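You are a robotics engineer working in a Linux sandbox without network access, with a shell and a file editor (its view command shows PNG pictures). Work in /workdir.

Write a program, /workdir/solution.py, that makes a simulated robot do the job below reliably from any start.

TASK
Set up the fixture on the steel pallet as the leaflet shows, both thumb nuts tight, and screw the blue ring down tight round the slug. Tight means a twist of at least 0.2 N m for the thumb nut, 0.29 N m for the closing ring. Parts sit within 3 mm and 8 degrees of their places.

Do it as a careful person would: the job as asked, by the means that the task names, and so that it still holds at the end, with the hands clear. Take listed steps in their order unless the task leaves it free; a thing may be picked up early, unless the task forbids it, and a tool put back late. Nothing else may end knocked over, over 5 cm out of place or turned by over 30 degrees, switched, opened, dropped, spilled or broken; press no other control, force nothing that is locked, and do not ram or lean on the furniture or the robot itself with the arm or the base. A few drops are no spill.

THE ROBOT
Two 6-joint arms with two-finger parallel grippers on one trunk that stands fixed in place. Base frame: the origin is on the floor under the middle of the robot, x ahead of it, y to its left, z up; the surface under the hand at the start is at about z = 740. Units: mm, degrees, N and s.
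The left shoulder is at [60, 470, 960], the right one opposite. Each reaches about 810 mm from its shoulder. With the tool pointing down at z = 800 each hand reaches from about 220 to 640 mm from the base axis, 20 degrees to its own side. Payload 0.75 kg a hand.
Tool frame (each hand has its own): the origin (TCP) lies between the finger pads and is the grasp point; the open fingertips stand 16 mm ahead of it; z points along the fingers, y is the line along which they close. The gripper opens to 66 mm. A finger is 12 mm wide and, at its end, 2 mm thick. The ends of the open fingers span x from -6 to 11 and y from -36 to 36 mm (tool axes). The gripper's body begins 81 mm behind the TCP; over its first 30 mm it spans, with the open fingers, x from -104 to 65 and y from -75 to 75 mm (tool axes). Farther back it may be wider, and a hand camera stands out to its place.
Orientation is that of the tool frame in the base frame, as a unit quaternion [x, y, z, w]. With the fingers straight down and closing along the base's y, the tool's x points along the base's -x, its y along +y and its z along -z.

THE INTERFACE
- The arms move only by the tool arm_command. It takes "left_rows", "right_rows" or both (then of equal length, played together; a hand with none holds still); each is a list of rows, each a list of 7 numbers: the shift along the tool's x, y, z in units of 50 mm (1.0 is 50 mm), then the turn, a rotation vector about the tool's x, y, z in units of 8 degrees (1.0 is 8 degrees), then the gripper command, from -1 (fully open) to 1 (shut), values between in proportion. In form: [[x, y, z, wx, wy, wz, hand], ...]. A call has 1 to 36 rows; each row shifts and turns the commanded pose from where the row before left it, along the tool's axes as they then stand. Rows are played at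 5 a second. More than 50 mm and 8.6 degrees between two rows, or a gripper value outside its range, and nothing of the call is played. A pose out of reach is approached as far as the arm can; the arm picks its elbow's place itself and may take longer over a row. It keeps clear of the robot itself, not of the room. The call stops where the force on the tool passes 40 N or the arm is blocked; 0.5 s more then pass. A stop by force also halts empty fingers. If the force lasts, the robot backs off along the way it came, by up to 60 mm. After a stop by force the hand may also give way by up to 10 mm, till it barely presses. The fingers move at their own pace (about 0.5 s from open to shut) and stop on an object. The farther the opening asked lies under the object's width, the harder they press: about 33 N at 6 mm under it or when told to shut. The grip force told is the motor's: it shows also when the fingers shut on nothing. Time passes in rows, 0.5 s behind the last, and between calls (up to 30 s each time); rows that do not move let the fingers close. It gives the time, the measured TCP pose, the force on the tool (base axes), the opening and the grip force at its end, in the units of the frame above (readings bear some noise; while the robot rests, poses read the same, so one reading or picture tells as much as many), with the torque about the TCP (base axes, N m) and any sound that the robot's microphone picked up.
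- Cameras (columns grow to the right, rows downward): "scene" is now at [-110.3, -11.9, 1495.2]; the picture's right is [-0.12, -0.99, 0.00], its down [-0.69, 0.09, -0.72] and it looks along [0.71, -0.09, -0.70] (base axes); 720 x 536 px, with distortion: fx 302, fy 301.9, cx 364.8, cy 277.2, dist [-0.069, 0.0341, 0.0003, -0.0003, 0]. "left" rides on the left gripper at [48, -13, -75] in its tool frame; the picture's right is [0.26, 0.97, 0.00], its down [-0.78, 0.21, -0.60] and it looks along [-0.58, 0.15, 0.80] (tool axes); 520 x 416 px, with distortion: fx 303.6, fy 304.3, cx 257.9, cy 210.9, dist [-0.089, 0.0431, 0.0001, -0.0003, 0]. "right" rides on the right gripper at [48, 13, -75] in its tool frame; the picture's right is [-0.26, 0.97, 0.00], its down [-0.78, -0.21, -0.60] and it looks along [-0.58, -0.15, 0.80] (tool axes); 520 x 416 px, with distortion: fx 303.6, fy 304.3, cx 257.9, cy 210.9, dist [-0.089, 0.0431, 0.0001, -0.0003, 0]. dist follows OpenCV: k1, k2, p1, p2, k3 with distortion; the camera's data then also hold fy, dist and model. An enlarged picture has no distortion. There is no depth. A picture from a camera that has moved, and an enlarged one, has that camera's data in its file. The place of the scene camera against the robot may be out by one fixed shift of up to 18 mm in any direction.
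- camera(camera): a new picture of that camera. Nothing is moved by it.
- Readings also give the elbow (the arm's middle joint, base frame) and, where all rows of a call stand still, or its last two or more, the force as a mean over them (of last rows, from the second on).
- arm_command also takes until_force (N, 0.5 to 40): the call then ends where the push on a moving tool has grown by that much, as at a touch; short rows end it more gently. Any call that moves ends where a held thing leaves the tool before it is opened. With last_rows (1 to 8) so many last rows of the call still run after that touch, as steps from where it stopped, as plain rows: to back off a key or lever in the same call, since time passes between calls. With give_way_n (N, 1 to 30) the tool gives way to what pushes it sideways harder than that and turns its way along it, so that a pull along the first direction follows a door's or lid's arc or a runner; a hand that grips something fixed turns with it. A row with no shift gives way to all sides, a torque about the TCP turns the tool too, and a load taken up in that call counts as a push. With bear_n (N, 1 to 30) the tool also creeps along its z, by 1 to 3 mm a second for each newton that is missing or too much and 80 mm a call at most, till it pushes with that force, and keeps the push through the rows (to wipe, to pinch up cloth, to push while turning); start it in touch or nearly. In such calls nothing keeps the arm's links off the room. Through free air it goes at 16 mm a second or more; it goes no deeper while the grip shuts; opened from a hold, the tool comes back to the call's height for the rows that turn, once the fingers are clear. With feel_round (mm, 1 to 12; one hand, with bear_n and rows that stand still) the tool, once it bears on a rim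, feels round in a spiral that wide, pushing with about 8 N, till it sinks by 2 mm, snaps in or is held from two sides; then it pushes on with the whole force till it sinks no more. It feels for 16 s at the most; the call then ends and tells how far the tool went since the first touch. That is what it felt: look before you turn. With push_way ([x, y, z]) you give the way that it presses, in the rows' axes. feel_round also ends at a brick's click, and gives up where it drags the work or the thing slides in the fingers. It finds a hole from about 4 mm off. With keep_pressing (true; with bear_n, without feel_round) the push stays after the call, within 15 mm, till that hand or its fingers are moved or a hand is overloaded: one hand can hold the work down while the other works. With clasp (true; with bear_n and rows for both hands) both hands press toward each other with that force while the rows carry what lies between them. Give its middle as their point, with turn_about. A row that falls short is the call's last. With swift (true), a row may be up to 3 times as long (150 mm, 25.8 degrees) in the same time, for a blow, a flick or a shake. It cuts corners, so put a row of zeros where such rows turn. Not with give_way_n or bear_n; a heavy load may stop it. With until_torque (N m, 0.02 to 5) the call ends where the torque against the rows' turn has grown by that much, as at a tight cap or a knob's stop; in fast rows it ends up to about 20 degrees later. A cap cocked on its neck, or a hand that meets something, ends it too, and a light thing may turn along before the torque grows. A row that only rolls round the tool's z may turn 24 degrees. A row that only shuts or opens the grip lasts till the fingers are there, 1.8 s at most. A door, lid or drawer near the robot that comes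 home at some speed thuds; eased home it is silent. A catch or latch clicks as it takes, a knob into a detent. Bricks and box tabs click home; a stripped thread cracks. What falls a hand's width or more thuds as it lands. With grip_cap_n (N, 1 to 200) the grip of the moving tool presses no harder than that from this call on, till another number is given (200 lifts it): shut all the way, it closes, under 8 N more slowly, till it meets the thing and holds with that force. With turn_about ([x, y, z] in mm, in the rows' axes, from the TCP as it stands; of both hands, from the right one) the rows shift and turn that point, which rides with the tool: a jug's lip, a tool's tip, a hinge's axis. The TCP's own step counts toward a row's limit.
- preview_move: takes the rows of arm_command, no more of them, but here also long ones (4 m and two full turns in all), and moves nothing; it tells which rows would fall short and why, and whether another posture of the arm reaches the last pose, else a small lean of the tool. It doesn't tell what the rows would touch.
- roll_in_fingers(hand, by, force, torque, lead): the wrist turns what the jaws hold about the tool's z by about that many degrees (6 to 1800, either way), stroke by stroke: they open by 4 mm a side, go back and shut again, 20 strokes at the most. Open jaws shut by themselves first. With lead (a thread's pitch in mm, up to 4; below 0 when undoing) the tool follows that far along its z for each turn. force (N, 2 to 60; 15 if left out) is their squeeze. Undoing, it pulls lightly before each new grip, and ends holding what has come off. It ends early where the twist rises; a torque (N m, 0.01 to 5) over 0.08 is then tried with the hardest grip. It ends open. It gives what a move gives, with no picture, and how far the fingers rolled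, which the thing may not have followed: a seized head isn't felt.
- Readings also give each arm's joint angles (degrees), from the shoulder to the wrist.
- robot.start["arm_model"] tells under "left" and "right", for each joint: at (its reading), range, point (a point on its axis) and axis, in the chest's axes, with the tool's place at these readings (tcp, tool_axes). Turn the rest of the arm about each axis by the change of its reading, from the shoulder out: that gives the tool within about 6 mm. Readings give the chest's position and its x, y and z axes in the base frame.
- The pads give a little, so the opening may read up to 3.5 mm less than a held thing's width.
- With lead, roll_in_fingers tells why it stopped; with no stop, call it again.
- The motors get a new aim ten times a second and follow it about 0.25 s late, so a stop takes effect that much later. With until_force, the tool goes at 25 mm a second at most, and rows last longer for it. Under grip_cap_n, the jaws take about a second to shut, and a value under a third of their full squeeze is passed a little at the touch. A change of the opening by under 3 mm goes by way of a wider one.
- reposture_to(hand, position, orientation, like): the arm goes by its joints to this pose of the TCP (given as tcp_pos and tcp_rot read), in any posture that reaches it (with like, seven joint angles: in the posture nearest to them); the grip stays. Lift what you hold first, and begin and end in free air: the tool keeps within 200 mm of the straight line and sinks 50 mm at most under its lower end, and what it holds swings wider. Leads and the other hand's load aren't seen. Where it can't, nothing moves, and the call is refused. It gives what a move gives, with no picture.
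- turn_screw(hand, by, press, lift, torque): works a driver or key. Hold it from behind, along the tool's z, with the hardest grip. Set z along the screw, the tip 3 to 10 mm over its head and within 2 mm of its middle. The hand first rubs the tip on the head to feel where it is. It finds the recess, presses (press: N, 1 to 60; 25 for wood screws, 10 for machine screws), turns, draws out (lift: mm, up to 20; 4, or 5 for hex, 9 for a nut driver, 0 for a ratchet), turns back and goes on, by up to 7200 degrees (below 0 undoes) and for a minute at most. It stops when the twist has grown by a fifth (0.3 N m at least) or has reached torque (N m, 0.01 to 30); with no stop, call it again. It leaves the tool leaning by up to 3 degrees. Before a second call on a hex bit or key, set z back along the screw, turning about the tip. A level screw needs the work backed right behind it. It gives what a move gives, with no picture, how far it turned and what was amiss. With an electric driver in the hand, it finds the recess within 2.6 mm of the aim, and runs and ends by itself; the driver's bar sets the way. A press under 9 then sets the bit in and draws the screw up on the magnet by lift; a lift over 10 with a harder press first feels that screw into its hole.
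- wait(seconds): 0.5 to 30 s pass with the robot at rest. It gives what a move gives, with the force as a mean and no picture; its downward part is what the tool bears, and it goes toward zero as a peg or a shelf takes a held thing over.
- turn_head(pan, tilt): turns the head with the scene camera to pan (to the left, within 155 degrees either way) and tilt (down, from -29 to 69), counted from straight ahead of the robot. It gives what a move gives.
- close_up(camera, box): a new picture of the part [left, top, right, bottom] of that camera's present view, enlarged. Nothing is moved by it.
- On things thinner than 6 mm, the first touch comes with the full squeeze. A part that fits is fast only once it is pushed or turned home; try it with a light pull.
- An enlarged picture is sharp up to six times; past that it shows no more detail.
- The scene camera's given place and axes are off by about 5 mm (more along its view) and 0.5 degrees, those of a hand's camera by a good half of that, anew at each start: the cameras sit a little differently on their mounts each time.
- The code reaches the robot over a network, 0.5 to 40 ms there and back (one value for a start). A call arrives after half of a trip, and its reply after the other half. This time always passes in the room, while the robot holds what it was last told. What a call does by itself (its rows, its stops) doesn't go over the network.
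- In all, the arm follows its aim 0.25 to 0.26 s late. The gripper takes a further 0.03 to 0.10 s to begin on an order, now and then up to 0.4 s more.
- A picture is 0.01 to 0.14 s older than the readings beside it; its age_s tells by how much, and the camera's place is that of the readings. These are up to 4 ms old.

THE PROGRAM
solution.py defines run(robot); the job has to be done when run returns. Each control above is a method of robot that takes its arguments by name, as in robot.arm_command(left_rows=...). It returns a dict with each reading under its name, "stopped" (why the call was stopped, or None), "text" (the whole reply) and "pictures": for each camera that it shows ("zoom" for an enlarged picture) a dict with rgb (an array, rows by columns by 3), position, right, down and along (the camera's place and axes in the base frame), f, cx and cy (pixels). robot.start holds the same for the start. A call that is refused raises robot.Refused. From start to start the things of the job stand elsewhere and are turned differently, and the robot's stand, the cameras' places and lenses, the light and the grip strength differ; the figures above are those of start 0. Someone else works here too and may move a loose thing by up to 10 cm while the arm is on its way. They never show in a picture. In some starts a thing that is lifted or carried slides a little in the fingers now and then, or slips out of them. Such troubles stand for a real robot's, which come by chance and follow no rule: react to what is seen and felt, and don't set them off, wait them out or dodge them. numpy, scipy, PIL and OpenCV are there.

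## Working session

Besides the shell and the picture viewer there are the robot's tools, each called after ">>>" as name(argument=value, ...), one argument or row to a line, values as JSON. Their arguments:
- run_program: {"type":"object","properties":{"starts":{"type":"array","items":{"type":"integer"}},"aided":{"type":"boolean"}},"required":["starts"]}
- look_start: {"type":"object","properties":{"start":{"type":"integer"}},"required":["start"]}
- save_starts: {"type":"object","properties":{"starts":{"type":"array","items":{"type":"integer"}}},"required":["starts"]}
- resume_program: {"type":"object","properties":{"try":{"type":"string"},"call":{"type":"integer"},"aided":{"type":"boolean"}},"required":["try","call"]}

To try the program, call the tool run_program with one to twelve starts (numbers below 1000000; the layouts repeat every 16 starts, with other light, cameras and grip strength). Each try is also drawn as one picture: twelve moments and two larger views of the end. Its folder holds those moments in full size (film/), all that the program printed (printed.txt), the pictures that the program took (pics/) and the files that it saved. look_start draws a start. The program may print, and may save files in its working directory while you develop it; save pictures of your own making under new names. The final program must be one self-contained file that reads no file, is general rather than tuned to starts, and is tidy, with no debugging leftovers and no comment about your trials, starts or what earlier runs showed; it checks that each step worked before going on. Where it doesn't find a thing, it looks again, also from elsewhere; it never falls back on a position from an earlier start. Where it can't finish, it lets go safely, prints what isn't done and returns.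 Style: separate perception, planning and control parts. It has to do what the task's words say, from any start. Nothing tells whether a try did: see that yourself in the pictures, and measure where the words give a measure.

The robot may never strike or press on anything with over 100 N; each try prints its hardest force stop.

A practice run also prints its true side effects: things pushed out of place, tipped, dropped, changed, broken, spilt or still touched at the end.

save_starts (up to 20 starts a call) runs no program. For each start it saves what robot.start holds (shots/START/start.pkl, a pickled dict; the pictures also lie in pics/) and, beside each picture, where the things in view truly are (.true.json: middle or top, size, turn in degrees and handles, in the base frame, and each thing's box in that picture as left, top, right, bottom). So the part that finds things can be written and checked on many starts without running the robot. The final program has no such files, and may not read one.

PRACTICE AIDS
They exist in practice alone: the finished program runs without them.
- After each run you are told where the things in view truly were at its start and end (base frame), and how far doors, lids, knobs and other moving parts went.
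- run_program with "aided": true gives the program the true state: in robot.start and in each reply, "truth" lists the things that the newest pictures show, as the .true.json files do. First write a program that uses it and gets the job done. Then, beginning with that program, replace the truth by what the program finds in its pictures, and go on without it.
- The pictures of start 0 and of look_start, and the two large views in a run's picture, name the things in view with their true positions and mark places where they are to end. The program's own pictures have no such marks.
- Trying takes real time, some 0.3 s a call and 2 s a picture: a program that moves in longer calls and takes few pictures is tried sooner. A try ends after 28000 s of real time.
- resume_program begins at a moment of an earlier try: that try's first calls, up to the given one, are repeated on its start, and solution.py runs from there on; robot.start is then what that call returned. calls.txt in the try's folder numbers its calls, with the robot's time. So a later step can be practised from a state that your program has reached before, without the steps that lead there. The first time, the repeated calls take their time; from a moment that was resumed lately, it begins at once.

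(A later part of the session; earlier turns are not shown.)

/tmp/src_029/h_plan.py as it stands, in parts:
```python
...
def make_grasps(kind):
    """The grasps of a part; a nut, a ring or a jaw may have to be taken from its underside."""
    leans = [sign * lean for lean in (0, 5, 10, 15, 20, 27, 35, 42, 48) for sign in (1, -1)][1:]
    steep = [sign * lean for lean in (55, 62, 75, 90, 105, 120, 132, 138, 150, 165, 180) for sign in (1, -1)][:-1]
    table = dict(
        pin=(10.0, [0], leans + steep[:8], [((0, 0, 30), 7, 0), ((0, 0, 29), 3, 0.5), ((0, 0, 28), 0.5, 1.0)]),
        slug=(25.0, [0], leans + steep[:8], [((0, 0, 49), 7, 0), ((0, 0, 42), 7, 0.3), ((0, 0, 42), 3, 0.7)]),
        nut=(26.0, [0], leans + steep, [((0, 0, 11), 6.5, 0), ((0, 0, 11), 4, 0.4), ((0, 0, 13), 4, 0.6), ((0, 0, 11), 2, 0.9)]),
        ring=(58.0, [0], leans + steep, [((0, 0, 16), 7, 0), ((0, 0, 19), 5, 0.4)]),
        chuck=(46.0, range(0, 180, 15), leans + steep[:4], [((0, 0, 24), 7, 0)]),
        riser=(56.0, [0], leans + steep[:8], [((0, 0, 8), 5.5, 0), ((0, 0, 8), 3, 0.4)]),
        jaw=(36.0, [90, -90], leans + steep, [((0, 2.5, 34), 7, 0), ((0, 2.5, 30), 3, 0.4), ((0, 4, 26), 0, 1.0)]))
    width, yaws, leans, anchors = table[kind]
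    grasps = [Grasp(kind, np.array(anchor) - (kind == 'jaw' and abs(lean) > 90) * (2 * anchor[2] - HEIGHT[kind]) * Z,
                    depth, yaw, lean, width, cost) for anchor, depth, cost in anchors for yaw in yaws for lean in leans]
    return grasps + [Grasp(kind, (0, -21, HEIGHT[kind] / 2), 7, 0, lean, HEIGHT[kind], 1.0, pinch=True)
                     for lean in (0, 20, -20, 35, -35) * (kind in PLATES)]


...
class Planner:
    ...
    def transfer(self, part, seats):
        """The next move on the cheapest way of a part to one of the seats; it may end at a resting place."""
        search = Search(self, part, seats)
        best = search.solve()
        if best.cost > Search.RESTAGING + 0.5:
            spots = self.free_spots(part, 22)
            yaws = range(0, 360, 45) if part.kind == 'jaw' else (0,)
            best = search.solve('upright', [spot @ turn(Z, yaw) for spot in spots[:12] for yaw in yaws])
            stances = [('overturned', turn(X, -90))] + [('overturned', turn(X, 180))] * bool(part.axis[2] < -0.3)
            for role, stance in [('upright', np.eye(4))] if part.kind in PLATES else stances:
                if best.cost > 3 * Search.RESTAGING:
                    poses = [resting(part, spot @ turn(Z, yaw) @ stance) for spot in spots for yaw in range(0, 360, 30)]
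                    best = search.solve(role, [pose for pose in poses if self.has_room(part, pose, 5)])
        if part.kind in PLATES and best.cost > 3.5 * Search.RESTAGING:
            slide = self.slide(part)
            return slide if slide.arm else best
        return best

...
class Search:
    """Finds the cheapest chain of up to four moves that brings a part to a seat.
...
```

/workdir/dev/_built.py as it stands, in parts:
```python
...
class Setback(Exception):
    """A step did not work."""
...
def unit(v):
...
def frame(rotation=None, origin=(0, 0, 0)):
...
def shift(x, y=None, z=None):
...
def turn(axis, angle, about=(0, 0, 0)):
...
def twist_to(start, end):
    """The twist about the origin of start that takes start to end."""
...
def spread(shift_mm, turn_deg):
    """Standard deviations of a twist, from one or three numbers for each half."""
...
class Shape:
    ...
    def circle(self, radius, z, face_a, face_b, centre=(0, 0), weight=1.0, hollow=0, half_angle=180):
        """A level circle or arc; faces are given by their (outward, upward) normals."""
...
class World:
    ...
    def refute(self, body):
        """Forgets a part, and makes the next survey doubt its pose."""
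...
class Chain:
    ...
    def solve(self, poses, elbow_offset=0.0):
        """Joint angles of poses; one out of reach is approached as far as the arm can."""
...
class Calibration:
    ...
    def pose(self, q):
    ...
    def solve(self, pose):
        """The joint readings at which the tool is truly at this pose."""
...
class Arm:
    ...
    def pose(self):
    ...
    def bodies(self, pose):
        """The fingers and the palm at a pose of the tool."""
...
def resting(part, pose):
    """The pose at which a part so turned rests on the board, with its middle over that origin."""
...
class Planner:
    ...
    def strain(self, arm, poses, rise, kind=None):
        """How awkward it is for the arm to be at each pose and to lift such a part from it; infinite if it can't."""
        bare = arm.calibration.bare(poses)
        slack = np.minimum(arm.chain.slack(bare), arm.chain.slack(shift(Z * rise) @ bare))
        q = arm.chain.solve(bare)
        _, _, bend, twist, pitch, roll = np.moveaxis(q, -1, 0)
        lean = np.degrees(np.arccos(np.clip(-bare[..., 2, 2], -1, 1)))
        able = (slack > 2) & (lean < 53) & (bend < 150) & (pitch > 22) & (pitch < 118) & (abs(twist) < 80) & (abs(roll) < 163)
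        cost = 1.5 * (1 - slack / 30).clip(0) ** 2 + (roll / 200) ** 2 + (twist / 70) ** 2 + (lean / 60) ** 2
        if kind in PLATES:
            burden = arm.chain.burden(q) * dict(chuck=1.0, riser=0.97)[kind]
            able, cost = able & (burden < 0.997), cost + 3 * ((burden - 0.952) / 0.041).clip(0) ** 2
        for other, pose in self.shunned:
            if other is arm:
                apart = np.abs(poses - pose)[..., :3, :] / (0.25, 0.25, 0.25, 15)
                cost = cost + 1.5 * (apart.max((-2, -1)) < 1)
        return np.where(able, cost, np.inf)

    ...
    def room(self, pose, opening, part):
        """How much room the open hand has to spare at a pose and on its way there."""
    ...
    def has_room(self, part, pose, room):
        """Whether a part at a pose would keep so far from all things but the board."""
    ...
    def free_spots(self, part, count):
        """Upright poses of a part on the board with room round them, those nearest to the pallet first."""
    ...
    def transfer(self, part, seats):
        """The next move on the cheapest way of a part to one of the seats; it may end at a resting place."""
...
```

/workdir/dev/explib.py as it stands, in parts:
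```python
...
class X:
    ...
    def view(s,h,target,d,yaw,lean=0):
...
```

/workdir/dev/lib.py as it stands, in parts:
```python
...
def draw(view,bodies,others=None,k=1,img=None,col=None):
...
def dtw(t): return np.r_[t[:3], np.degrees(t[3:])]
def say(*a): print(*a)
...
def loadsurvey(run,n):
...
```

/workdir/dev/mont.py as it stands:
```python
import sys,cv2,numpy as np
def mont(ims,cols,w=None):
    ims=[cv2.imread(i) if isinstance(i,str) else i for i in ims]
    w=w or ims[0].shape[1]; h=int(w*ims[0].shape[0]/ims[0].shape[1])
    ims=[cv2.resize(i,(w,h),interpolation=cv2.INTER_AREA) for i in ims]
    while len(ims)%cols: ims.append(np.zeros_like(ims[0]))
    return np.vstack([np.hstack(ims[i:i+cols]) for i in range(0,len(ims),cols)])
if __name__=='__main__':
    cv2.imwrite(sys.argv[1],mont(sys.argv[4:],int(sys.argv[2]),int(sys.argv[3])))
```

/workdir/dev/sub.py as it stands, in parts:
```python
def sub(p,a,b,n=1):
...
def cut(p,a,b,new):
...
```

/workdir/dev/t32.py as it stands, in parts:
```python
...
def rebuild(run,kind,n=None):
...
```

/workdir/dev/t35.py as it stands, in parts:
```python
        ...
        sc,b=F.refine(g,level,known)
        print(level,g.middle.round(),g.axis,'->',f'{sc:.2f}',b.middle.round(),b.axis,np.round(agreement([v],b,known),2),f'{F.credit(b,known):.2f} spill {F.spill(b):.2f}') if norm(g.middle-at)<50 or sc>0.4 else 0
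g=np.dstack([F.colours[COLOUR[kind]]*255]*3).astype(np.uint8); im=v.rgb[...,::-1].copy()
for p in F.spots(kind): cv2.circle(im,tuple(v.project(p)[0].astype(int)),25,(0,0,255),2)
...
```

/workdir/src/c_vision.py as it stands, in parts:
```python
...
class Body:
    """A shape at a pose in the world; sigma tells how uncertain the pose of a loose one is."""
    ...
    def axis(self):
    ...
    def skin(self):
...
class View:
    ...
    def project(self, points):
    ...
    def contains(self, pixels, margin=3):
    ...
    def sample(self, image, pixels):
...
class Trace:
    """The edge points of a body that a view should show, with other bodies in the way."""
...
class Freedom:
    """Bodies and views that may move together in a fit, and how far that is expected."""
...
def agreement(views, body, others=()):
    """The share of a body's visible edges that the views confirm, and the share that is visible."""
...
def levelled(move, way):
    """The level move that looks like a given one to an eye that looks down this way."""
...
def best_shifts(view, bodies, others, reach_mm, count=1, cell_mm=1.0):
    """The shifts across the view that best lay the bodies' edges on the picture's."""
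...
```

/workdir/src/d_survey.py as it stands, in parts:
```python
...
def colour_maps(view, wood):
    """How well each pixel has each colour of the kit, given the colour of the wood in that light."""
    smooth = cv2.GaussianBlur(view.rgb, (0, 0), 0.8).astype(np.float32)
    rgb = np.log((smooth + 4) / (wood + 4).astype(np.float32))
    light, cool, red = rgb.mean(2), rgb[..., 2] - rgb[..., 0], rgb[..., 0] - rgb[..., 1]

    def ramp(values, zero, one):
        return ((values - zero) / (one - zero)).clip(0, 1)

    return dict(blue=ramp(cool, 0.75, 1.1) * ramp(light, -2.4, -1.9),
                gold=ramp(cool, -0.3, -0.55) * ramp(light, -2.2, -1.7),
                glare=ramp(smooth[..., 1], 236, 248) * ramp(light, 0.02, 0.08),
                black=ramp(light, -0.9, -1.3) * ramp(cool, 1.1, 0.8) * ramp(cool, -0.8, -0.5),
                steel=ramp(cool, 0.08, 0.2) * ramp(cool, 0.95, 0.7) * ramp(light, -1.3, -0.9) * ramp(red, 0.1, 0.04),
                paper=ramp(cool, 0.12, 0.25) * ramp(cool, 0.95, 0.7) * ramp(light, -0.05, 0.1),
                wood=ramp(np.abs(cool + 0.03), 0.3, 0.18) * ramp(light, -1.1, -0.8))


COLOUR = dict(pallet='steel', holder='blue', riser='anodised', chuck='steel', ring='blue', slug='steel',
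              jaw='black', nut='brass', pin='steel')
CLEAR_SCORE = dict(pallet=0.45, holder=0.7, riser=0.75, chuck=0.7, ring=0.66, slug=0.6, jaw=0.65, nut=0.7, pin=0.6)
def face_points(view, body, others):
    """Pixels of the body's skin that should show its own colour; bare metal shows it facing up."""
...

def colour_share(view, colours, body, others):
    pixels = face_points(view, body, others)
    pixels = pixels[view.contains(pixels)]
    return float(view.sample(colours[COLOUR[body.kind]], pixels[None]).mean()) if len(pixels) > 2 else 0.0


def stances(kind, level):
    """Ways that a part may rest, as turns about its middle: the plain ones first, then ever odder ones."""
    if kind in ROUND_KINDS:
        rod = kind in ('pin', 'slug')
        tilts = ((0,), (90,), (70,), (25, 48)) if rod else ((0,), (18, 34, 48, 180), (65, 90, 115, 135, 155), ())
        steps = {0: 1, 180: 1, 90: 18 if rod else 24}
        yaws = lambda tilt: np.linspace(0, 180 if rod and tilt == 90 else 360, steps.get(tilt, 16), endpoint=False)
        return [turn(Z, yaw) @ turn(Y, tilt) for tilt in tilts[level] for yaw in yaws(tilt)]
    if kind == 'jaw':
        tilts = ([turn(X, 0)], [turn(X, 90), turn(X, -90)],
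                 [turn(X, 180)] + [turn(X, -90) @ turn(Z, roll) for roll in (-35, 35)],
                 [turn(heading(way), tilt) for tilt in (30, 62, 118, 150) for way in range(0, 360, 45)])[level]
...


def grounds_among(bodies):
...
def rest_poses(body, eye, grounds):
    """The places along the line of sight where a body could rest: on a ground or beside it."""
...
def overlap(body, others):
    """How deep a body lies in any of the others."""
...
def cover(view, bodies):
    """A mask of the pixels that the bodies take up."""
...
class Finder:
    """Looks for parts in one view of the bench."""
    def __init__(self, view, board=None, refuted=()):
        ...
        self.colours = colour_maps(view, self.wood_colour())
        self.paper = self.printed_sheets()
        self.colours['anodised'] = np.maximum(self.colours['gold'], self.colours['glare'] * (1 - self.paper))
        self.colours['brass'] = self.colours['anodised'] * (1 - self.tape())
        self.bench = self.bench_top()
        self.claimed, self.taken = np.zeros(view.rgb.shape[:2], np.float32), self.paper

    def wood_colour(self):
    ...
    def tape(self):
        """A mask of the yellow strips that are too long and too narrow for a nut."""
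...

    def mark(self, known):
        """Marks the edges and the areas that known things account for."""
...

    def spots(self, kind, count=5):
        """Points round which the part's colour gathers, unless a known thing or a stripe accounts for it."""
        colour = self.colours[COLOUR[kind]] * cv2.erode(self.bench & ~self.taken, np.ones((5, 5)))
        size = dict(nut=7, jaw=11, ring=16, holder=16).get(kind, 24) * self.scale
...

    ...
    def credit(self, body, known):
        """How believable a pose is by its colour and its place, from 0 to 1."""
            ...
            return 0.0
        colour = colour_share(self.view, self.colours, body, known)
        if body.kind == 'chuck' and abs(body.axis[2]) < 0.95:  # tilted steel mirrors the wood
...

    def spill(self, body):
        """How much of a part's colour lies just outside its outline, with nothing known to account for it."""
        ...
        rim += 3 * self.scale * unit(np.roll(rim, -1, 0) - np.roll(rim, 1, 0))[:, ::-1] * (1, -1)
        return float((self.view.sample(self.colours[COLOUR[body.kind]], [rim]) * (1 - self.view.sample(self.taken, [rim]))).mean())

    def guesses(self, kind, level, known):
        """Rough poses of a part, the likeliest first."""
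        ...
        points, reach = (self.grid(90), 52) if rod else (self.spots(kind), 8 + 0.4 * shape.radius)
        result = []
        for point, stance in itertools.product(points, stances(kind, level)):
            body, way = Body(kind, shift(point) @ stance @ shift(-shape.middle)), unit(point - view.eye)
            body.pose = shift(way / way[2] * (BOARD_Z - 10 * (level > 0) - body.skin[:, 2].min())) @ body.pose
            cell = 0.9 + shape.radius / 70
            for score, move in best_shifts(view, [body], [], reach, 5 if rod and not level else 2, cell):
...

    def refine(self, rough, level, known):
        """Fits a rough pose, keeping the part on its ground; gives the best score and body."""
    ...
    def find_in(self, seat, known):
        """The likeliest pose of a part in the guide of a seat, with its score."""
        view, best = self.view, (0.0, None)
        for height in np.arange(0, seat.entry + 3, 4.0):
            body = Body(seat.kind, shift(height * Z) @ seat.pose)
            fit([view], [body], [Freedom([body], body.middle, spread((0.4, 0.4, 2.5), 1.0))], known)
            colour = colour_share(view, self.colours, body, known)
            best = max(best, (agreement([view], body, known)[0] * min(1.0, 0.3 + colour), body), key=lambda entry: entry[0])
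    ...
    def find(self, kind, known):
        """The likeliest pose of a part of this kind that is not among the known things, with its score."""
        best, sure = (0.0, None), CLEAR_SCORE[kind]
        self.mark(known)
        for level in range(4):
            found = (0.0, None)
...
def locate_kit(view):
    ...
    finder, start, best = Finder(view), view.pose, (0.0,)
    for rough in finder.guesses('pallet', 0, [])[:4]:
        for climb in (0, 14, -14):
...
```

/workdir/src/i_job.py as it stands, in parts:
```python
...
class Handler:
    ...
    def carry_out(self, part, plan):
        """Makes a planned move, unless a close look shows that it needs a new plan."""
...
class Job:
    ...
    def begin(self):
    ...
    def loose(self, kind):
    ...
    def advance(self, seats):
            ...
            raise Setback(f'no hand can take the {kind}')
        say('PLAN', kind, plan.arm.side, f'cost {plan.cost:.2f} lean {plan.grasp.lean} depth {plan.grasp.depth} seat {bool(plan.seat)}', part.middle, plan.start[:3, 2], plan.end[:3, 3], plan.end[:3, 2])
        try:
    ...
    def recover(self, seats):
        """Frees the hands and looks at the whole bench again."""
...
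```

```bash
cd /workdir/dev && cat > t42.py <<'E'
from lib import *
ims=[]
def crop(v,b,known,r):
    u,w=v.project(b.middle)[0].astype(int); k=210/r
    return draw(v,[b],known,k=k)[int((w-r)*k):int((w-r)*k)+420,int((u-r)*k):int((u-r)*k)+420]
v,bs,tr=loadsurvey('030_start65',6); known=[Body(k,p) for k,p,l in bs if not (k=='jaw' and l)]; F=Finder(v,known[1]); F.mark(known)
off=known[0].middle-(451,-1,792)
for sgn in (90,-90):
  for yaw in (-20,160):
    b=Body('jaw',turn(Z,yaw)@turn(X,sgn)); b.pose=shift(np.array([477,-159,766])+off-b.middle)@b.pose
    if b.pose[2,1]>0: continue
    fit([v],[b],[Freedom([b],b.middle,spread((6,6,.1),(.1,.1,8)))],known); print(b.middle,agreement([v],b,known),F.credit(b,known),F.spill(b)); ims.append(crop(v,b,known,60))
    sc,c=F.refine(b,1,known); print(sc,c.middle,c.pose[:3,1])
ims.append(crop(v,c,known,60))
for g in F.guesses('jaw',1,known): print(g.middle,g.axis,g.pose[:3,1],F.credit(g,known))
v,bs,tr=loadsurvey('030_start79',3); known=[Body(k,p) for k,p,l in bs]; F=Finder(v,known[1]); F.mark(known)
off=known[0].middle-(450,0,792)
b=Body('riser',turn(Z,9)@turn(Y,-19)); b.pose=shift(np.array([398,5,791])+off-b.middle)@b.pose
fit([v],[b],[Freedom([b],b.middle,spread(3,5))],known); print(b.middle,b.axis,agreement([v],b,known),F.credit(b,known),F.spill(b),overlap(b,known)); ims.append(crop(v,b,known,200))
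print(F.refine(b,1,known)[0],[dtw(twist_to(b.pose,p)) for p in rest_poses(b,v.eye,grounds_among(known))],F.spots('riser'))
cv2.imwrite('../v/a.png',np.hstack(ims[-3:]))
E
python3 t42.py
```

```text
[ 468.17 -146.39  766.6 ] (np.float64(0.5261227789186165), np.float64(1.0)) 0.7356318950653076 0.19925691187381744
0.331904465421314 [ 467.87 -146.31  766.93] [-0.    0.05 -1.  ]
[ 468.17 -146.45  766.6 ] (np.float64(0.5138355944551307), np.float64(1.0)) 0.7329275369644166 0.1987120658159256
0.3244297973711522 [ 467.29 -146.38  767.53] [ 0.01  0.08 -1.  ]
[ 477.7  -148.99  756.05] [0.26 0.97 0.  ] [ 0.  0. -1.] 0.7713951110839844
[ 477.76 -150.23  756.05] [-0.26 -0.97  0.  ] [-0. -0. -1.] 0.7658280611038208
[ 485.89 -152.03  756.05] [-0.26 -0.97  0.  ] [0. 0. 1.] 0.7228447675704956
[ 485.89 -152.03  756.05] [0.26 0.97 0.  ] [-0. -0.  1.] 0.7228447675704956
[ 469.51 -145.95  756.05] [-0.5  -0.87  0.  ] [-0. -0. -1.] 0.8978225231170655
[ 481.05 -151.71  756.05] [0.5  0.87 0.  ] [-0. -0.  1.] 0.9150609493255615
[ 471.06 -144.81  756.05] [0.5  0.87 0.  ] [ 0.  0. -1.] 0.8811988830566406
[ 463.07 -145.51  756.05] [-0.26 -0.97  0.  ] [-0. -0. -1.] 0.7496482372283936
[ 486.02 -154.53  756.05] [0.5  0.87 0.  ] [-0. -0.  1.] 0.7257924318313599
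[ 492.37 -153.71  756.05] [0.26 0.97 0.  ] [ 0.  0. -1.] 0.6440773248672486
[ 464.65 -145.61  756.05] [-0.26 -0.97  0.  ] [0. 0. 1.] 0.6563775062561035
[533.9  448.09 756.05] [-1.  0.  0.] [-0.  0. -1.] 0.6141875445842744
[389.65   8.01 790.79] [-0.29 -0.16  0.94] (np.float64(0.9457041986019777), np.float64(1.0)) 1.0 0.024008214473724365 0.870239480095097
0.914952848027624 [array([-0.11, -0.  ,  0.15,  0.  ,  0.  ,  0.  ])] [array([347.43,   2.88, 768.  ]), array([275.  , 302.06, 768.  ]), array([445.83, 303.07, 768.  ]), array([718.17, 301.06, 768.  ]), array([556.21, 507.33, 768.  ])]
```

View /workdir/v/a.png

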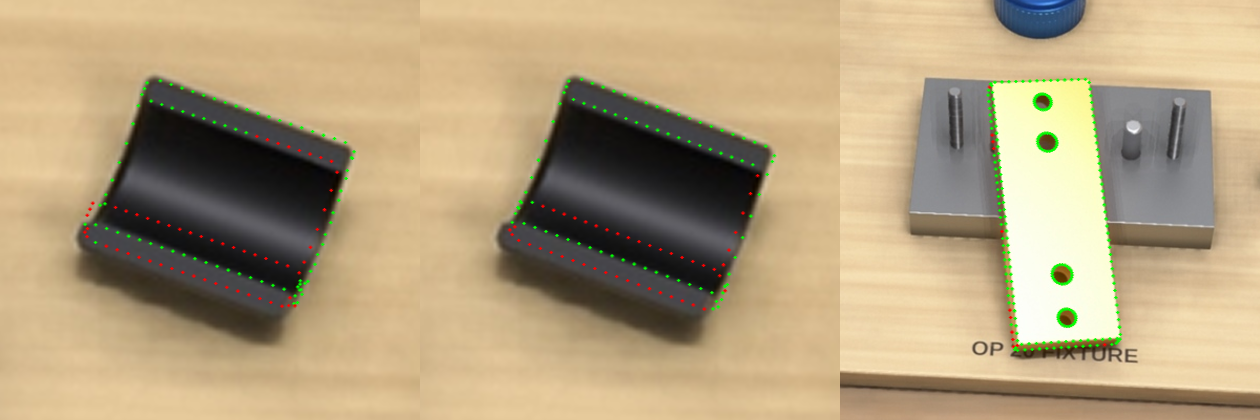

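```bash
cd /workdir && python3 - <<'E'
import sys; sys.path.insert(0,'dev')
from sub import *
f='src/d_survey.py'
sub(f,'''COLOUR = dict(pallet='steel', holder='blue', riser='anodised', chuck='steel', ring='blue', slug='steel',
              jaw='black', nut='brass', pin='steel')''','''COLOUR = dict(board='wood', pallet='steel', holder='blue', riser='gold', chuck='steel', ring='blue', slug='steel',
              jaw='black', nut='gold', pin='steel', finger='black', palm='black')''')
sub(f,'''                black=ramp(light, -0.9, -1.3) * ramp(cool, 1.1, 0.8) * ramp(cool, -0.8, -0.5),''','''                black=ramp(light - 0.35 * ramp(cool, 0.1, 0.3), -0.95, -1.25) * ramp(cool, 1.1, 0.8) * ramp(cool, -0.8, -0.5),''')
cut(f,'def colour_share(','def stances(','')
sub(f,'''        self.colours['anodised'] = np.maximum(self.colours['gold'], self.colours['glare'] * (1 - self.paper))
        self.colours['brass'] = self.colours['anodised'] * (1 - self.tape())
''','')
sub(f,'''        self.claimed, self.taken = np.zeros(view.rgb.shape[:2], np.float32), self.paper
''','''        self.colour = self.taken = self.claimed = None
''')
cut(f,'    def mark(self, known):','    def spots(','''    def focus_on(self, kind, known):
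        """Notes where a part's colour shows, and which areas and edges the known things account for."""
        self.colour = self.colours[COLOUR[kind]]
        if COLOUR[kind] == 'gold':
            self.colour = np.maximum(self.colour, self.colours['glare']) * (1 - self.tape() * (kind == 'nut'))
        self.taken = cover(self.view, [body for body in known if COLOUR[body.kind] == COLOUR[kind]]) | self.paper
        self.claimed = np.zeros_like(self.colour)
        for body in known:
            for pixel in Trace(self.view, body, known).pixels:
                cv2.circle(self.claimed, tuple(pixel.round().astype(int)), round(1.5 * self.scale), 1.0, -1)

    def colour_share(self, body, known):
        pixels = face_points(self.view, body, known)
        pixels = pixels[self.view.contains(pixels)]
        return float(self.view.sample(self.colour, pixels[None]).mean()) if len(pixels) > 2 else 0.0

''')
sub(f,'''self.colours[COLOUR[kind]] * cv2.erode(''','''self.colour * cv2.erode(''')
sub(f,'''colour_share(self.view, self.colours, body, known)''','''self.colour_share(body, known)''')
sub(f,'''colour_share(view, self.colours, body, known)''','''self.colour_share(body, known)''')
sub(f,'''self.view.sample(self.colours[COLOUR[body.kind]], [rim])''','''self.view.sample(self.colour, [rim])''')
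sub(f,'''        self.mark(known)
''','''        self.focus_on(kind, known)
''')
sub(f,'''        view, best = self.view, (0.0, None)
        for height in''','''        view, best = self.view, (0.0, None)
        self.focus_on(seat.kind, known)
        for height in''')
sub(f,'''    for rough in finder.guesses('pallet', 0, [])[:4]:''','''    finder.focus_on('pallet', [])
    for rough in finder.guesses('pallet', 0, [])[:4]:''')
sub(f,'''        result = []
        for point, stance in itertools.product(points, stances(kind, level)):
            body, way = Body(kind, shift(point) @ stance @ shift(-shape.middle)), unit(point - view.eye)
            body.pose = shift(way / way[2] * (BOARD_Z - 10 * (level > 0) - body.skin[:, 2].min())) @ body.pose
''','''        if kind in PLATES:
            points += [body.middle for body in known if body.kind == 'pallet']
        floors = [rest_poses(Body('nut', shift(point)), view.eye, grounds_among(known))[-1][2, 3] for point in points]
        result = []
        for (point, floor), stance in itertools.product(zip(points, floors), stances(kind, level)):
            body, way = Body(kind, shift(point) @ stance @ shift(-shape.middle)), unit(point - view.eye)
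            body.pose = shift(way / way[2] * (max(floor, BOARD_Z) - 10 * (level > 0) - body.skin[:, 2].min())) @ body.pose
''')
sub(f,'''[turn(X, 90), turn(X, -90)],
                 [turn(X, 180)] + [turn(X, -90) @ turn(Z, roll) for roll in (-35, 35)],''','''[turn(X, 90)] + [turn(X, -90) @ turn(Z, roll) for roll in (0, -15, 15)],
                 [turn(X, 180)] + [turn(X, -90) @ turn(Z, roll) for roll in (-35, 35)],''')
sub('dev/t35.py','F.mark(known)','F.focus_on(kind,known)')
sub('dev/t35.py','F.colours[COLOUR[kind]]','F.colour')
E
cd dev; python3 t35.py 030_start65 6 jaw 470,-145,766 | awk '$0~/->/' | sort -t'>' -k2 -r | head -5;  python3 t35.py 030_start76 5 jaw 430,-105,810 | awk '$0~/->/'| sort -t'>' -k2 -r | head -4; python3 t35.py 030_start79 3 riser 398,5,791 | awk '$0~/->/'| sort -t'>' -k2 -r | head -5; wc -l /tmp/r0?.txt
```

```text
1 [ 483. -152.  756.] [0.26 0.97 0.  ] -> 0.67 [ 472. -148.  771.] [0.33 0.94 0.1 ] [0.87 1.  ] 0.91 spill 0.18
1 [ 483. -152.  756.] [-0.26 -0.97  0.  ] -> 0.66 [ 472. -148.  770.] [-0.33 -0.94 -0.09] [0.87 1.  ] 0.91 spill 0.18
3 [ 470. -144.  764.] [ 0.84 -0.27  0.47] -> 0.66 [ 460. -143.  777.] [ 0.7  -0.31  0.64] [0.87 1.  ] 0.86 spill 0.00
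3 [ 454. -142.  767.] [ 0.14 -0.87 -0.47] -> 0.60 [ 446. -142.  777.] [ 0.05 -0.87 -0.49] [0.69 1.  ] 0.99 spill 0.02
3 [ 455. -140.  767.] [ 0.62  0.62 -0.47] -> 0.57 [ 449. -136.  776.] [ 0.66  0.61 -0.43] [0.67 1.  ] 0.98 spill 0.03
0 [ 460. -110.  777.] [0. 0. 1.] -> 0.54 [ 419. -105.  825.] [-0. -0.  1.] [0.79 0.82] 0.80 spill 0.00
0 [ 459. -114.  777.] [0. 0. 1.] -> 0.54 [ 419. -105.  825.] [-0. -0.  1.] [0.79 0.82] 0.80 spill 0.00
2 [ 469. -112.  767.] [ 0.  0. -1.] -> 0.48 [ 418. -105.  825.] [-0.  0. -1.] [0.78 0.83] 0.80 spill 0.00
2 [ 467. -116.  767.] [ 0. -0. -1.] -> 0.48 [ 418. -105.  825.] [-0.  0. -1.] [0.78 0.83] 0.80 spill 0.00
1 [389.   7. 790.] [-0.2  -0.04  0.98] -> 0.91 [390.   8. 791.] [-0.28 -0.17  0.94] [0.94 1.  ] 1.00 spill 0.03
1 [389.  10. 790.] [-0.21 -0.02  0.98] -> 0.91 [389.   8. 791.] [-0.29 -0.16  0.94] [0.94 1.  ] 1.00 spill 0.02
3 [387.   7. 793.] [-0.24 -0.03  0.97] -> 0.85 [390.   8. 791.] [-0.28 -0.17  0.94] [0.94 1.  ] 1.00 spill 0.03
3 [380.  10. 804.] [-0.16 -0.45  0.88] -> 0.85 [390.   8. 791.] [-0.28 -0.17  0.94] [0.94 1.  ] 1.00 spill 0.03
3 [373.   8. 811.] [-0.46 -0.07  0.88] -> 0.52 [385.   8. 795.] [-0.32 -0.22  0.92] [0.61 1.  ] 1.00 spill 0.00
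 13 /tmp/r0a.txt
 18 /tmp/r0b.txt
 31 total
```

```bash
cd /workdir/dev && cat > t42.py <<'E'
from lib import *
ims=[]
def crop(v,b,known,r):
    u,w=v.project(b.middle)[0].astype(int); k=210/r
    return draw(v,[b],known,k=k)[int((w-r)*k):int((w-r)*k)+420,int((u-r)*k):int((u-r)*k)+420]
v,bs,tr=loadsurvey('030_start65',6); known=[Body(k,p) for k,p,l in bs if not (k=='jaw' and l)]; F=Finder(v,known[1]); F.focus_on('jaw',known)
off=known[0].middle-(451,-1,792); R=[]
for roll in range(-45,46,9):
    b=Body('jaw',turn(Z,-20)@turn(X,-90)@turn(Z,roll)); b.pose=shift(np.array([477,-159,766])+off-b.middle)@b.pose
    sc,mv=best_shifts(v,[b],[],8)[0]; b.pose=shift(levelled(mv,b.middle-v.eye))@b.pose
    fit([v],[b],[Freedom([b],b.middle,spread((6,6,.1),(.1,.1,8)))],known); a=agreement([v],b,known)[0]; print(roll,f'{sc:.2f}',b.middle,f'{a:.2f} {F.credit(b,known):.2f} {F.spill(b):.2f} {Trace(v,b).total:.0f}',b.pose[:3,1]); R.append((a,b))
    sc,c=F.refine(b,1,known); print('     ',f'{sc:.2f}',c.middle,c.pose[:3,1])
for a,b in sorted(R,key=lambda e:-e[0])[:2]: ims.append(crop(v,b,known,50))
sc,b=F.find('jaw',known); ims.append(crop(v,b,known,50)); print(sc,b.pose[:3,1],Trace(v,b).total)
cv2.imwrite('../v/a.png',np.hstack(ims[-3:]))
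E
python3 t42.py
```

```text
-45 0.73 [ 469.94 -147.06  766.6 ] 0.54 0.91 0.00 89 [ 0.65 -0.29 -0.71]
      0.46 [ 466.35 -145.84  768.82] [ 0.59 -0.26 -0.76]
-36 0.73 [ 468.37 -146.51  766.6 ] 0.55 0.91 0.00 89 [ 0.54 -0.24 -0.81]
      0.45 [ 466.7  -145.98  768.67] [ 0.59 -0.25 -0.77]
-27 0.68 [ 464.77 -145.12  766.6 ] 0.65 0.91 0.00 106 [ 0.42 -0.18 -0.89]
      0.55 [ 464.   -144.8   767.22] [ 0.4  -0.16 -0.9 ]
-18 0.71 [ 468.88 -146.54  766.6 ] 0.61 0.96 0.16 106 [ 0.28 -0.12 -0.95]
      0.64 [ 467.1  -145.89  766.57] [ 0.2  -0.07 -0.98]
-9 0.74 [ 467.23 -145.93  766.6 ] 0.67 0.96 0.17 105 [ 0.14 -0.06 -0.99]
      0.64 [ 467.1  -145.89  766.57] [ 0.2  -0.07 -0.98]
0 0.73 [ 468.17 -146.39  766.6 ] 0.53 0.92 0.22 104 [-0.  0. -1.]
      0.40 [ 467.87 -146.31  766.93] [-0.    0.05 -1.  ]
9 0.77 [ 470.02 -147.36  766.6 ] 0.45 0.91 0.23 100 [-0.15  0.05 -0.99]
      0.49 [ 469.34 -147.03  767.73] [-0.2   0.15 -0.97]
18 0.79 [ 469.59 -147.3   766.6 ] 0.46 0.93 0.26 99 [-0.29  0.1  -0.95]
      0.49 [ 469.34 -147.03  767.73] [-0.2   0.15 -0.97]
27 0.76 [ 468.53 -146.73  766.6 ] 0.46 0.96 0.43 97 [-0.43  0.15 -0.89]
      0.28 [ 467.44 -146.57  768.82] [-0.47  0.23 -0.85]
36 0.70 [ 467.79 -146.43  766.6 ] 0.50 1.00 0.56 93 [-0.55  0.2  -0.81]
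      0.27 [ 467.43 -146.57  768.86] [-0.47  0.24 -0.85]
45 0.72 [ 477.39 -150.09  766.6 ] 0.38 0.92 0.33 93 [-0.69  0.17 -0.71]
      0.31 [ 471.74 -148.37  770.98] [-0.7   0.31 -0.65]
0.6664006995423417 [-0.18 -0.04  0.98] 62.73984269229645
```

View /workdir/v/a.png

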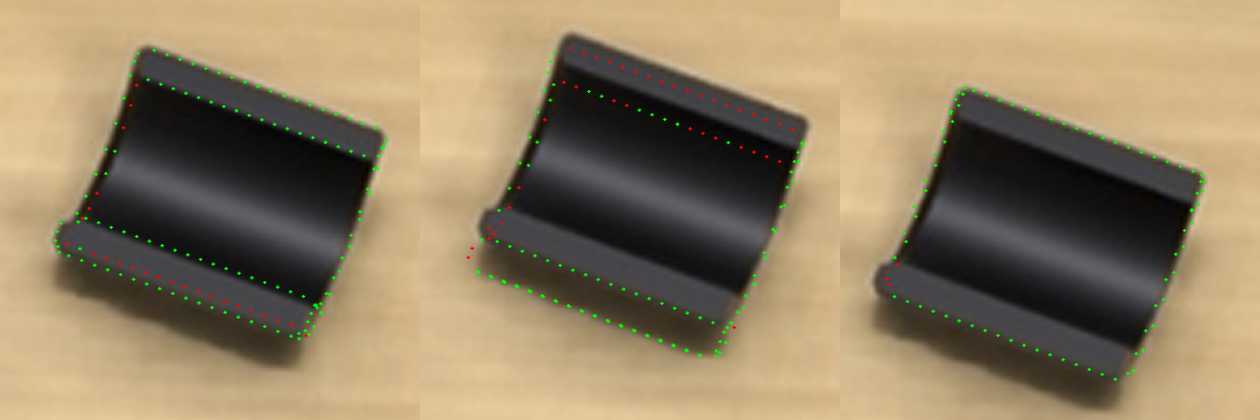

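```bash
cd /workdir/dev && cat t34.py; cat > t43.py <<'E'
from t32 import *
job,seats=rebuild('030_start65','jaw',6); P=job.handler.planner; part=job.loose('jaw')[0]; w=job.world
for name,st in (('down',turn(X,90)),('up',turn(X,-90)),('up12',turn(X,-90)@turn(Z,12)),('inv',turn(X,180))):
    for xy in ((468,-146),(350,-150),(560,-100),(400,200)):
        out=[]
        for yaw in (0,70,160,250):
            part.pose=resting(part,shift(*xy,0)@turn(Z,yaw)@st); p=P.transfer(part,seats[:1])
            out.append('NONE' if p.arm is None else f'{p.cost:.0f}:l{p.grasp.lean}d{p.grasp.depth}z{p.end[2,2]:.0f}r{P.room(p.start@p.grasp.pose,p.grasp.opening,part):.1f}')
        print(name,xy,*out,flush=True)
E
python3 t43.py
```

```text
import os; os.environ['OPENBLAS_NUM_THREADS']='1'
from t21 import *
import mujoco
def geoms(kind):
    cyl=lambda r,a,b,x=0: f'<geom type="cylinder" size="{r/1e3} {(b-a)/2e3}" pos="{x/1e3} 0 {(a+b)/2e3}"/>'
    box=lambda l,w,a,b: f'<geom type="box" size="{l/2e3} {w/2e3} {(b-a)/2e3}" pos="0 0 {(a+b)/2e3}"/>'
    if kind=='jaw':
        return ''.join(f'<geom type="box" size="0.0025 0.0030 0.019" pos="{.0155*np.cos(a)} {.0155*np.sin(a)} 0.019" euler="0 0 {np.degrees(a)}"/>' for a in np.radians(np.linspace(18,162,8)))
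    return dict(pallet=box(170,100,0,22)+cyl(4,22,69,62)+cyl(4,22,69,-62),board=box(539,299,-18,0),holder=box(80,28,0,20),riser=box(150,56,0,14),chuck=box(150,56,0,12)+cyl(23,12,36),
      nut=cyl(13,5.5,17)+cyl(8,0,5.5),ring=cyl(29,0,26)+cyl(26,26,30),pin=cyl(5,0,40),slug=cyl(12.5,0,58))[kind]
def drop(w,part,pose,vel,rnd):
    def at(p): q=Rotation.from_matrix(p[:3,:3]).as_quat(); return f'pos="{p[0,3]/1e3} {p[1,3]/1e3} {p[2,3]/1e3}" quat="{q[3]} {q[0]} {q[1]} {q[2]}"'
    xml='<mujoco><option timestep="0.001" cone="elliptic"/><default><geom density="2700" condim="6" friction="0.5 0.003 0.0002" solref="0.004 1"/></default><worldbody><geom type="box" size="0.35 0.7 0.02" pos="0.565 0 0.72"/><geom type="plane" size="3 3 1"/>'
    xml+=''.join(f'<body {at(b.pose)}>{geoms(b.kind)}</body>' for b in w.bodies if b is not part)+f'<body {at(pose)}><freejoint/>{geoms(part.kind)}</body></worldbody></mujoco>'
    m=mujoco.MjModel.from_xml_string(xml); d=mujoco.MjData(m); d.qvel[:3]=vel/1e3; d.qvel[3:]=rnd.normal(0,1.0,3)
    mujoco.mj_step(m,d,3000)
    q=d.qpos; return frame(Rotation.from_quat([*q[4:7],q[3]]).as_matrix(),q[:3]*1e3)
if __name__=='__main__':
  kinds=sys.argv[1].split(','); N=int(sys.argv[2])
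  for s in map(int,sys.argv[3:]):
    job=mk(s); w=job.world; P=job.handler.planner; rnd=np.random.default_rng(s)
    for seats in job.groups:
        for it in range(8):
            empty=[x for x in seats if not x.part]
            if not empty: break
            plan,part=min(((P.transfer(p,empty),p) for p in job.loose(seats[0].kind)),key=lambda e:e[0].cost)
            if part.kind in kinds and not plan.slides:
                arm=plan.arm; part.pose=plan.start; arm.q=arm.calibration.solve(shift(20*Z*(part.kind in PLATES))@plan.start@plan.grasp.pose); arm.load=part; arm.hold=inverse(plan.grasp.pose); arm.opening=0
                arm.link.reading[arm.side+'_gripper_width']=plan.grasp.width
                path=P.route(arm,shift(Z*(plan.seat.hover if plan.seat else 18))@plan.end@plan.grasp.pose); arm.load=None
                poses=[arm.calibration.pose(q)@arm.hold for q in [arm.q]+path]
                for n in range(N):
                    k=min(len(poses)-1,int(rnd.uniform(1,16))); t0=time.time()
                    part.pose=drop(w,part,poses[k],(poses[k]-poses[k-1])[:3,3]*5*(k<len(poses)-1),rnd); pose=part.pose
                    p=P.transfer(part,empty) if part.middle[2]>700 else Transfer(np.inf)
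                    print(s,part.kind,f'k{k}/{len(poses)} h{poses[k][2,3]-758:.0f}',part.middle.round(),f'tilt {angle_between(part.axis,Z):.0f}','->','NONE' if p.arm is None else f'{p.cost:.1f}'+' slide'*p.slides+' pinch'*(p.grasp.width in (14,36) and part.kind in PLATES),f'{time.time()-t0:.0f}s',flush=True)
                    if p.arm is None: pickle.dump((s,[(b.kind,b.pose,b.loose) for b in w.bodies],w.bodies.index(part)),open(f'/tmp/none_{part.kind}_{s}_{it}_{n}.pkl','wb'))
            part.pose=plan.end if plan.seat else settled(part,plan.end)
            if plan.seat is not None: plan.seat.part=part; part.loose=False
down (468, -146) 19:l-48d0z1r-1.1 NONE NONE 20:l-48d0z1r-1.5
down (350, -150) NONE 19:l-48d0z1r-1.1 NONE NONE
down (560, -100) 19:l-48d0z1r-1.1 NONE NONE NONE
down (400, 200) NONE NONE 19:l-48d0z1r-1.1 NONE
up (468, -146) 13:l-90d7z-0r8.5 9:l42d7z1r2.2 11:l48d0z1r10.3 13:l-75d7z-0r7.6
up (350, -150) 13:l-75d7z-0r7.6 13:l-75d7z-0r7.6 13:l-75d7z-0r7.6 8:l-48d7z1r4.9
up (560, -100) 14:l105d7z-0r7.6 14:l-75d7z-0r7.6 10:l-48d3z1r1.9 14:l-105d7z-0r7.3
up (400, 200) 10:l-48d3z1r3.9 14:l90d7z0r2.3 14:l-90d3z0r3.8 13:l-75d7z0r7.6
up12 (468, -146) 13:l-90d7z-0r3.6 13:l-90d7z-0r3.5 13:l90d7z-0r3.5 13:l-90d7z-0r3.6
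up12 (350, -150) 13:l-90d7z-0r3.5 10:l48d3z1r2.3 13:l90d7z-0r3.5 8:l-48d3z1r5.3
up12 (560, -100) 18:l132d3z-0r2.1 NONE 13:l-75d7z-0r2.6 14:l-105d7z-0r2.4
up12 (400, 200) 9:l-42d7z1r2.5 14:l90d7z0r3.5 14:l105d7z-0r2.6 13:l-90d7z0r3.5
inv (468, -146) 22:l-165d7z-1r19.1 17:l132d7z-0r4.8 18:l138d3z0r23.9 22:l-165d7z-1r25.0
inv (350, -150) 17:l-138d7z0r1.5 17:l138d3z0r5.7 23:l-165d7z-1r25.0 16:l-132d7z-0r8.0
inv (560, -100) 23:l-150d7z-1r25.0 23:l-150d3z-1r3.5 17:l138d3z0r9.5 24:l150d7z-1r9.7
inv (400, 200) 17:l-132d7z-0r8.8 23:l-165d7z-1r12.6 17:l-138d7z-0r1.8 23:l-165d7z-1r25.0
```

```bash
cd /workdir && python3 - <<'E'
import sys; sys.path.insert(0,'dev')
from sub import *
f='src/h_plan.py'
sub(f,'''((0, 4, 26), 0, 1.0)]))''','''((0, 4.5, 24), 0, 1.0), ((0, 7.5, 24), 0, 2.0)]))''')
sub(f,'''            stances = [('overturned', turn(X, -90))] + [('overturned', turn(X, 180))] * bool(part.axis[2] < -0.3)
            for role, stance in [('upright', np.eye(4))] if part.kind in PLATES else stances:
                if best.cost > 3 * Search.RESTAGING:
''','''            angles = [-90] + [180] * bool(part.axis[2] < -0.3) + [90] * bool(part.kind == 'jaw' and part.pose[2, 1] > 0.7)
            stances = [('overturned', turn(X, angle)) for angle in angles]
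            for role, stance in [('upright', np.eye(4))] if part.kind in PLATES else stances:
                if best.cost > 3 * Search.RESTAGING:
''')
E
cd dev; python3 t43.py | head -12; cat /tmp/r0a.txt /tmp/r0b.txt | wc -l
```

```text
down (468, -146) 11:l-42d0z1r2.1 17:l-90d0z-0r2.4 17:l-90d0z-0r2.4 18:l-90d0z-0r2.4
down (350, -150) 18:l-90d0z-0r2.4 11:l-48d0z1r2.4 17:l-90d0z-0r2.4 17:l-90d0z-0r2.4
down (560, -100) 11:l-48d0z1r2.0 20:l-105d0z-0r4.0 19:l-105d0z-0r4.0 19:l-75d0z-0r4.2
down (400, 200) 17:l-90d0z-0r2.4 17:l-90d0z-0r2.4 11:l-42d0z1r2.1 18:l90d0z-0r2.4
up (468, -146) 13:l-90d7z-0r8.5 9:l42d7z1r2.2 11:l48d0z1r9.8 13:l-75d7z-0r7.6
up (350, -150) 13:l-75d7z-0r7.6 13:l-75d7z-0r7.6 13:l-75d7z-0r7.6 8:l-48d7z1r4.9
up (560, -100) 14:l105d7z-0r7.6 14:l-75d7z-0r7.6 10:l-48d3z1r1.9 14:l-105d7z-0r7.3
up (400, 200) 10:l-48d3z1r3.9 14:l90d7z0r2.3 14:l-90d3z0r3.8 13:l-75d7z0r7.6
up12 (468, -146) 13:l-90d7z-0r3.6 13:l-90d7z-0r3.5 13:l90d7z-0r3.5 13:l-90d7z-0r3.6
up12 (350, -150) 13:l-90d7z-0r3.5 10:l48d3z1r2.3 13:l90d7z-0r3.5 8:l-48d3z1r5.3
up12 (560, -100) 18:l132d3z-0r2.1 NONE 13:l-75d7z-0r2.6 14:l-105d7z-0r2.4
up12 (400, 200) 9:l-42d7z1r2.5 14:l90d7z0r3.5 14:l105d7z-0r2.6 13:l-90d7z0r3.5
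130Traceback (most recent call last):
  File "/workdir/dev/t43.py", line 9, in <module>
    print(name,xy,*out,flush=True)
    ~~~~~^^^^^^^^^^^^^^^^^^^^^^^^^
BrokenPipeError: [Errno 32] Broken pipe
Exception ignored on flushing sys.stdout:
BrokenPipeError: [Errno 32] Broken pipe
```

```bash
cd /workdir/dev; pgrep -fa t36; (timeout 1500 python3 t36.py 0 2 024 025 026 027 030 > /tmp/r1a.txt 2>&1 &) ; (timeout 1500 python3 t36.py 1 2 024 025 026 027 030 > /tmp/r1b.txt 2>&1 &) ; cat > e15.py <<'E'

# put parts into odd stances with the robot, then let the normal planner bring them upright
TIME_CAP = 1500
class Fake:
    def __init__(s, pose): s.pose, s.hover = pose, 18
def put_odd(job, part, stance, rnd):
    H = job.handler; P = H.planner
    for it in range(4):
        spots = P.free_spots(part, 10); rnd.shuffle(spots)
        poses = [resting(part, spot @ turn(Z, yaw) @ stance) for spot in spots[:4] for yaw in range(int(rnd.uniform(0, 30)), 360, 30)]
        search = Search(P, part, [Fake(p) for p in poses if P.has_room(part, p, 5)]); plan = search.solve()
        if plan.arm is None:
            plan = search.solve('upright', [spot @ turn(Z, yaw) for spot in spots for yaw in range(0, 360, 45)])
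        if plan.arm is None: return False
        last = plan.seat is not None; plan.seat = None
        say('ODD', part.kind, plan.arm.side, plan.grasp.lean, last)
        H.carry_out(part, plan)
        if last and gap(part.pose, plan.end)[1] < 15: return True
def work(self):
    self.begin(); rnd = np.random.default_rng(int(os.getcwd().split('start')[-1]))
    groups = {g[0].kind: g for g in self.groups}
    for kind, stance in (('jaw', turn(X, 90)), ('ring', turn(X, 90)), ('jaw', turn(X, 90)), ('nut', turn(X, 90)), ('jaw', turn(X, 90))):
        try:
            part = [p for p in self.loose(kind)][int(rnd.integers(len(self.loose(kind))))]
            if not put_odd(self, part, stance, rnd): say('FAILED to place', kind); continue
        except Setback as e: say('SETBACK odd', e)
        self.world.bodies.remove(part) if part in self.world.bodies else 0
        trouble = True
        for it in range(9):
            try:
                if trouble: self.recover([])
                trouble = False
                odd = [p for p in self.loose(kind) if p.axis[2] < 0.95]
                if not odd:
                    if it == 0 or checked: say('BORNE', 1.0 + it); break
                    checked = trouble = True; continue
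                checked = False
                plan = self.handler.planner.transfer(odd[0], groups[kind])
                if plan.arm is None: self.world.refute(odd[0]); raise Setback('no plan')
                say('PLAN', kind, plan.arm.side, f'cost {plan.cost:.2f} lean {plan.grasp.lean} depth {plan.grasp.depth} seat {bool(plan.seat)}', odd[0].middle, plan.start[:3, 1], plan.start[:3, 2], plan.end[:3, 3], plan.end[:3, 2])
                if plan.seat: plan.seat, plan.end = None, self.handler.planner.free_spots(odd[0], 1)[0] @ frame(plan.end[:3, :3])
                self.handler.carry_out(odd[0], plan)
            except Setback as e: say('SETBACK', e); trouble = True; checked = False
        else: say('FAILED', kind)
Job.work = work
E
sleep 560; wc -l /tmp/r1?.txt
```

```text
  31 /tmp/r1a.txt
  46 /tmp/r1b.txt
  77 total
```

```bash
sleep 420; pgrep -fa t36; cat /tmp/r0?.txt | sort > /tmp/r0.txt; cat /tmp/r1?.txt | sort > /tmp/r1.txt; cat > /workdir/dev/cmp.py <<'E'
import sys
def load(f): return {tuple(l.split()[:2]):(float(l.split()[2][:-1]),' '.join(l.split()[3:])) for l in open(f) if l[0]=='0'}
a,b=load(sys.argv[1]),load(sys.argv[2]); ks=[k for k in a if k in b]
print(len(ks),'time',sum(a[k][0] for k in ks),sum(b[k][0] for k in ks),'bad',sum(bool(a[k][1]) for k in ks),sum(bool(b[k][1]) for k in ks))
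for k in ks:
    if a[k][1] or b[k][1]: print(*k,'|',a[k][1][:110],'=>',b[k][1][:130])
E
python3 /workdir/dev/cmp.py /tmp/r0.txt /tmp/r1.txt
```

```text
7572 timeout 1500 python3 t36.py 0 2 024 025 026 027 030
139 time 1823.0 1504.0 bad 34 21
024_start18 1 | nut0.67[ 2. -4. 2.]t66/46@[622.0, -308.0, 751.0] => 
024_start18 2 | nut0.54[-17. 7. 18.]t48/45@[622.0, -308.0, 751.0] => nut0.54[-17. 7. 18.]t48/45@[622.0, -308.0, 751.0]
025_start32 5 |  => missing ['jaw']
025_start32 6 |  => missing ['jaw']
025_start36 10 | missing ['ring'] => missing ['ring']
025_start36 12 | missing ['ring'] => missing ['ring']
025_start36 14 | missing ['ring'] => missing ['ring']
025_start36 16 | missing ['ring'] => missing ['ring']
025_start36 18 | missing ['ring'] => missing ['ring']
025_start36 6 | missing ['ring'] => missing ['ring']
025_start36 8 | missing ['ring'] => missing ['ring']
026_start40 2 | pin0.56[-12. 1. 15.]t0/0@[450.0, -62.0, 784.0] => pin0.56[-12. 1. 15.]t0/0@[450.0, -62.0, 784.0]
027_start52 11 | missing ['ring'] => missing ['ring']
027_start52 13 | missing ['ring'] => missing ['ring']
027_start52 15 | missing ['ring'] => missing ['ring']
027_start52 17 | missing ['ring'] => missing ['ring']
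027_start52 19 | missing ['ring'] => missing ['ring']
027_start52 3 | missing ['ring'] => missing ['ring']
027_start52 5 | missing ['ring'] => missing ['ring']
027_start52 7 | missing ['ring'] => missing ['ring']
027_start52 9 | missing ['ring'] => missing ['ring']
030_start65 5 |  => jaw0.92[ 7. -4. 5.]t85/90@[477.0, -159.0, 766.0]
030_start65 6 | jaw0.93[ 7. -4. 5.]t85/90@[477.0, -159.0, 766.0] => 
030_start73 5 | jaw0.73[-0. 3. 17.]t118/90@[488.0, -145.0, 766.0] => 
030_start76 10 | jaw0.63[ 40. -7. -49.]t0/0@[425.0, -97.0, 825.0] => 
030_start76 5 | jaw0.57[ 49. -13. -47.]t150/0@[422.0, -101.0, 825.0] => 
030_start76 6 | jaw0.59[ 43. -2. -41.]t42/0@[425.0, -97.0, 825.0] => 
030_start79 10 | missing ['riser'] => 
030_start79 12 | missing ['riser'] => 
030_start79 14 | missing ['riser'] => 
030_start79 16 | missing ['riser'] => 
030_start79 18 | missing ['riser'] => 
030_start79 2 | missing ['riser'] => 
030_start79 20 | missing ['riser'] => 
030_start79 4 | missing ['riser'] => 
030_start79 6 | missing ['riser'] => 
030_start79 8 | missing ['riser'] => 
```

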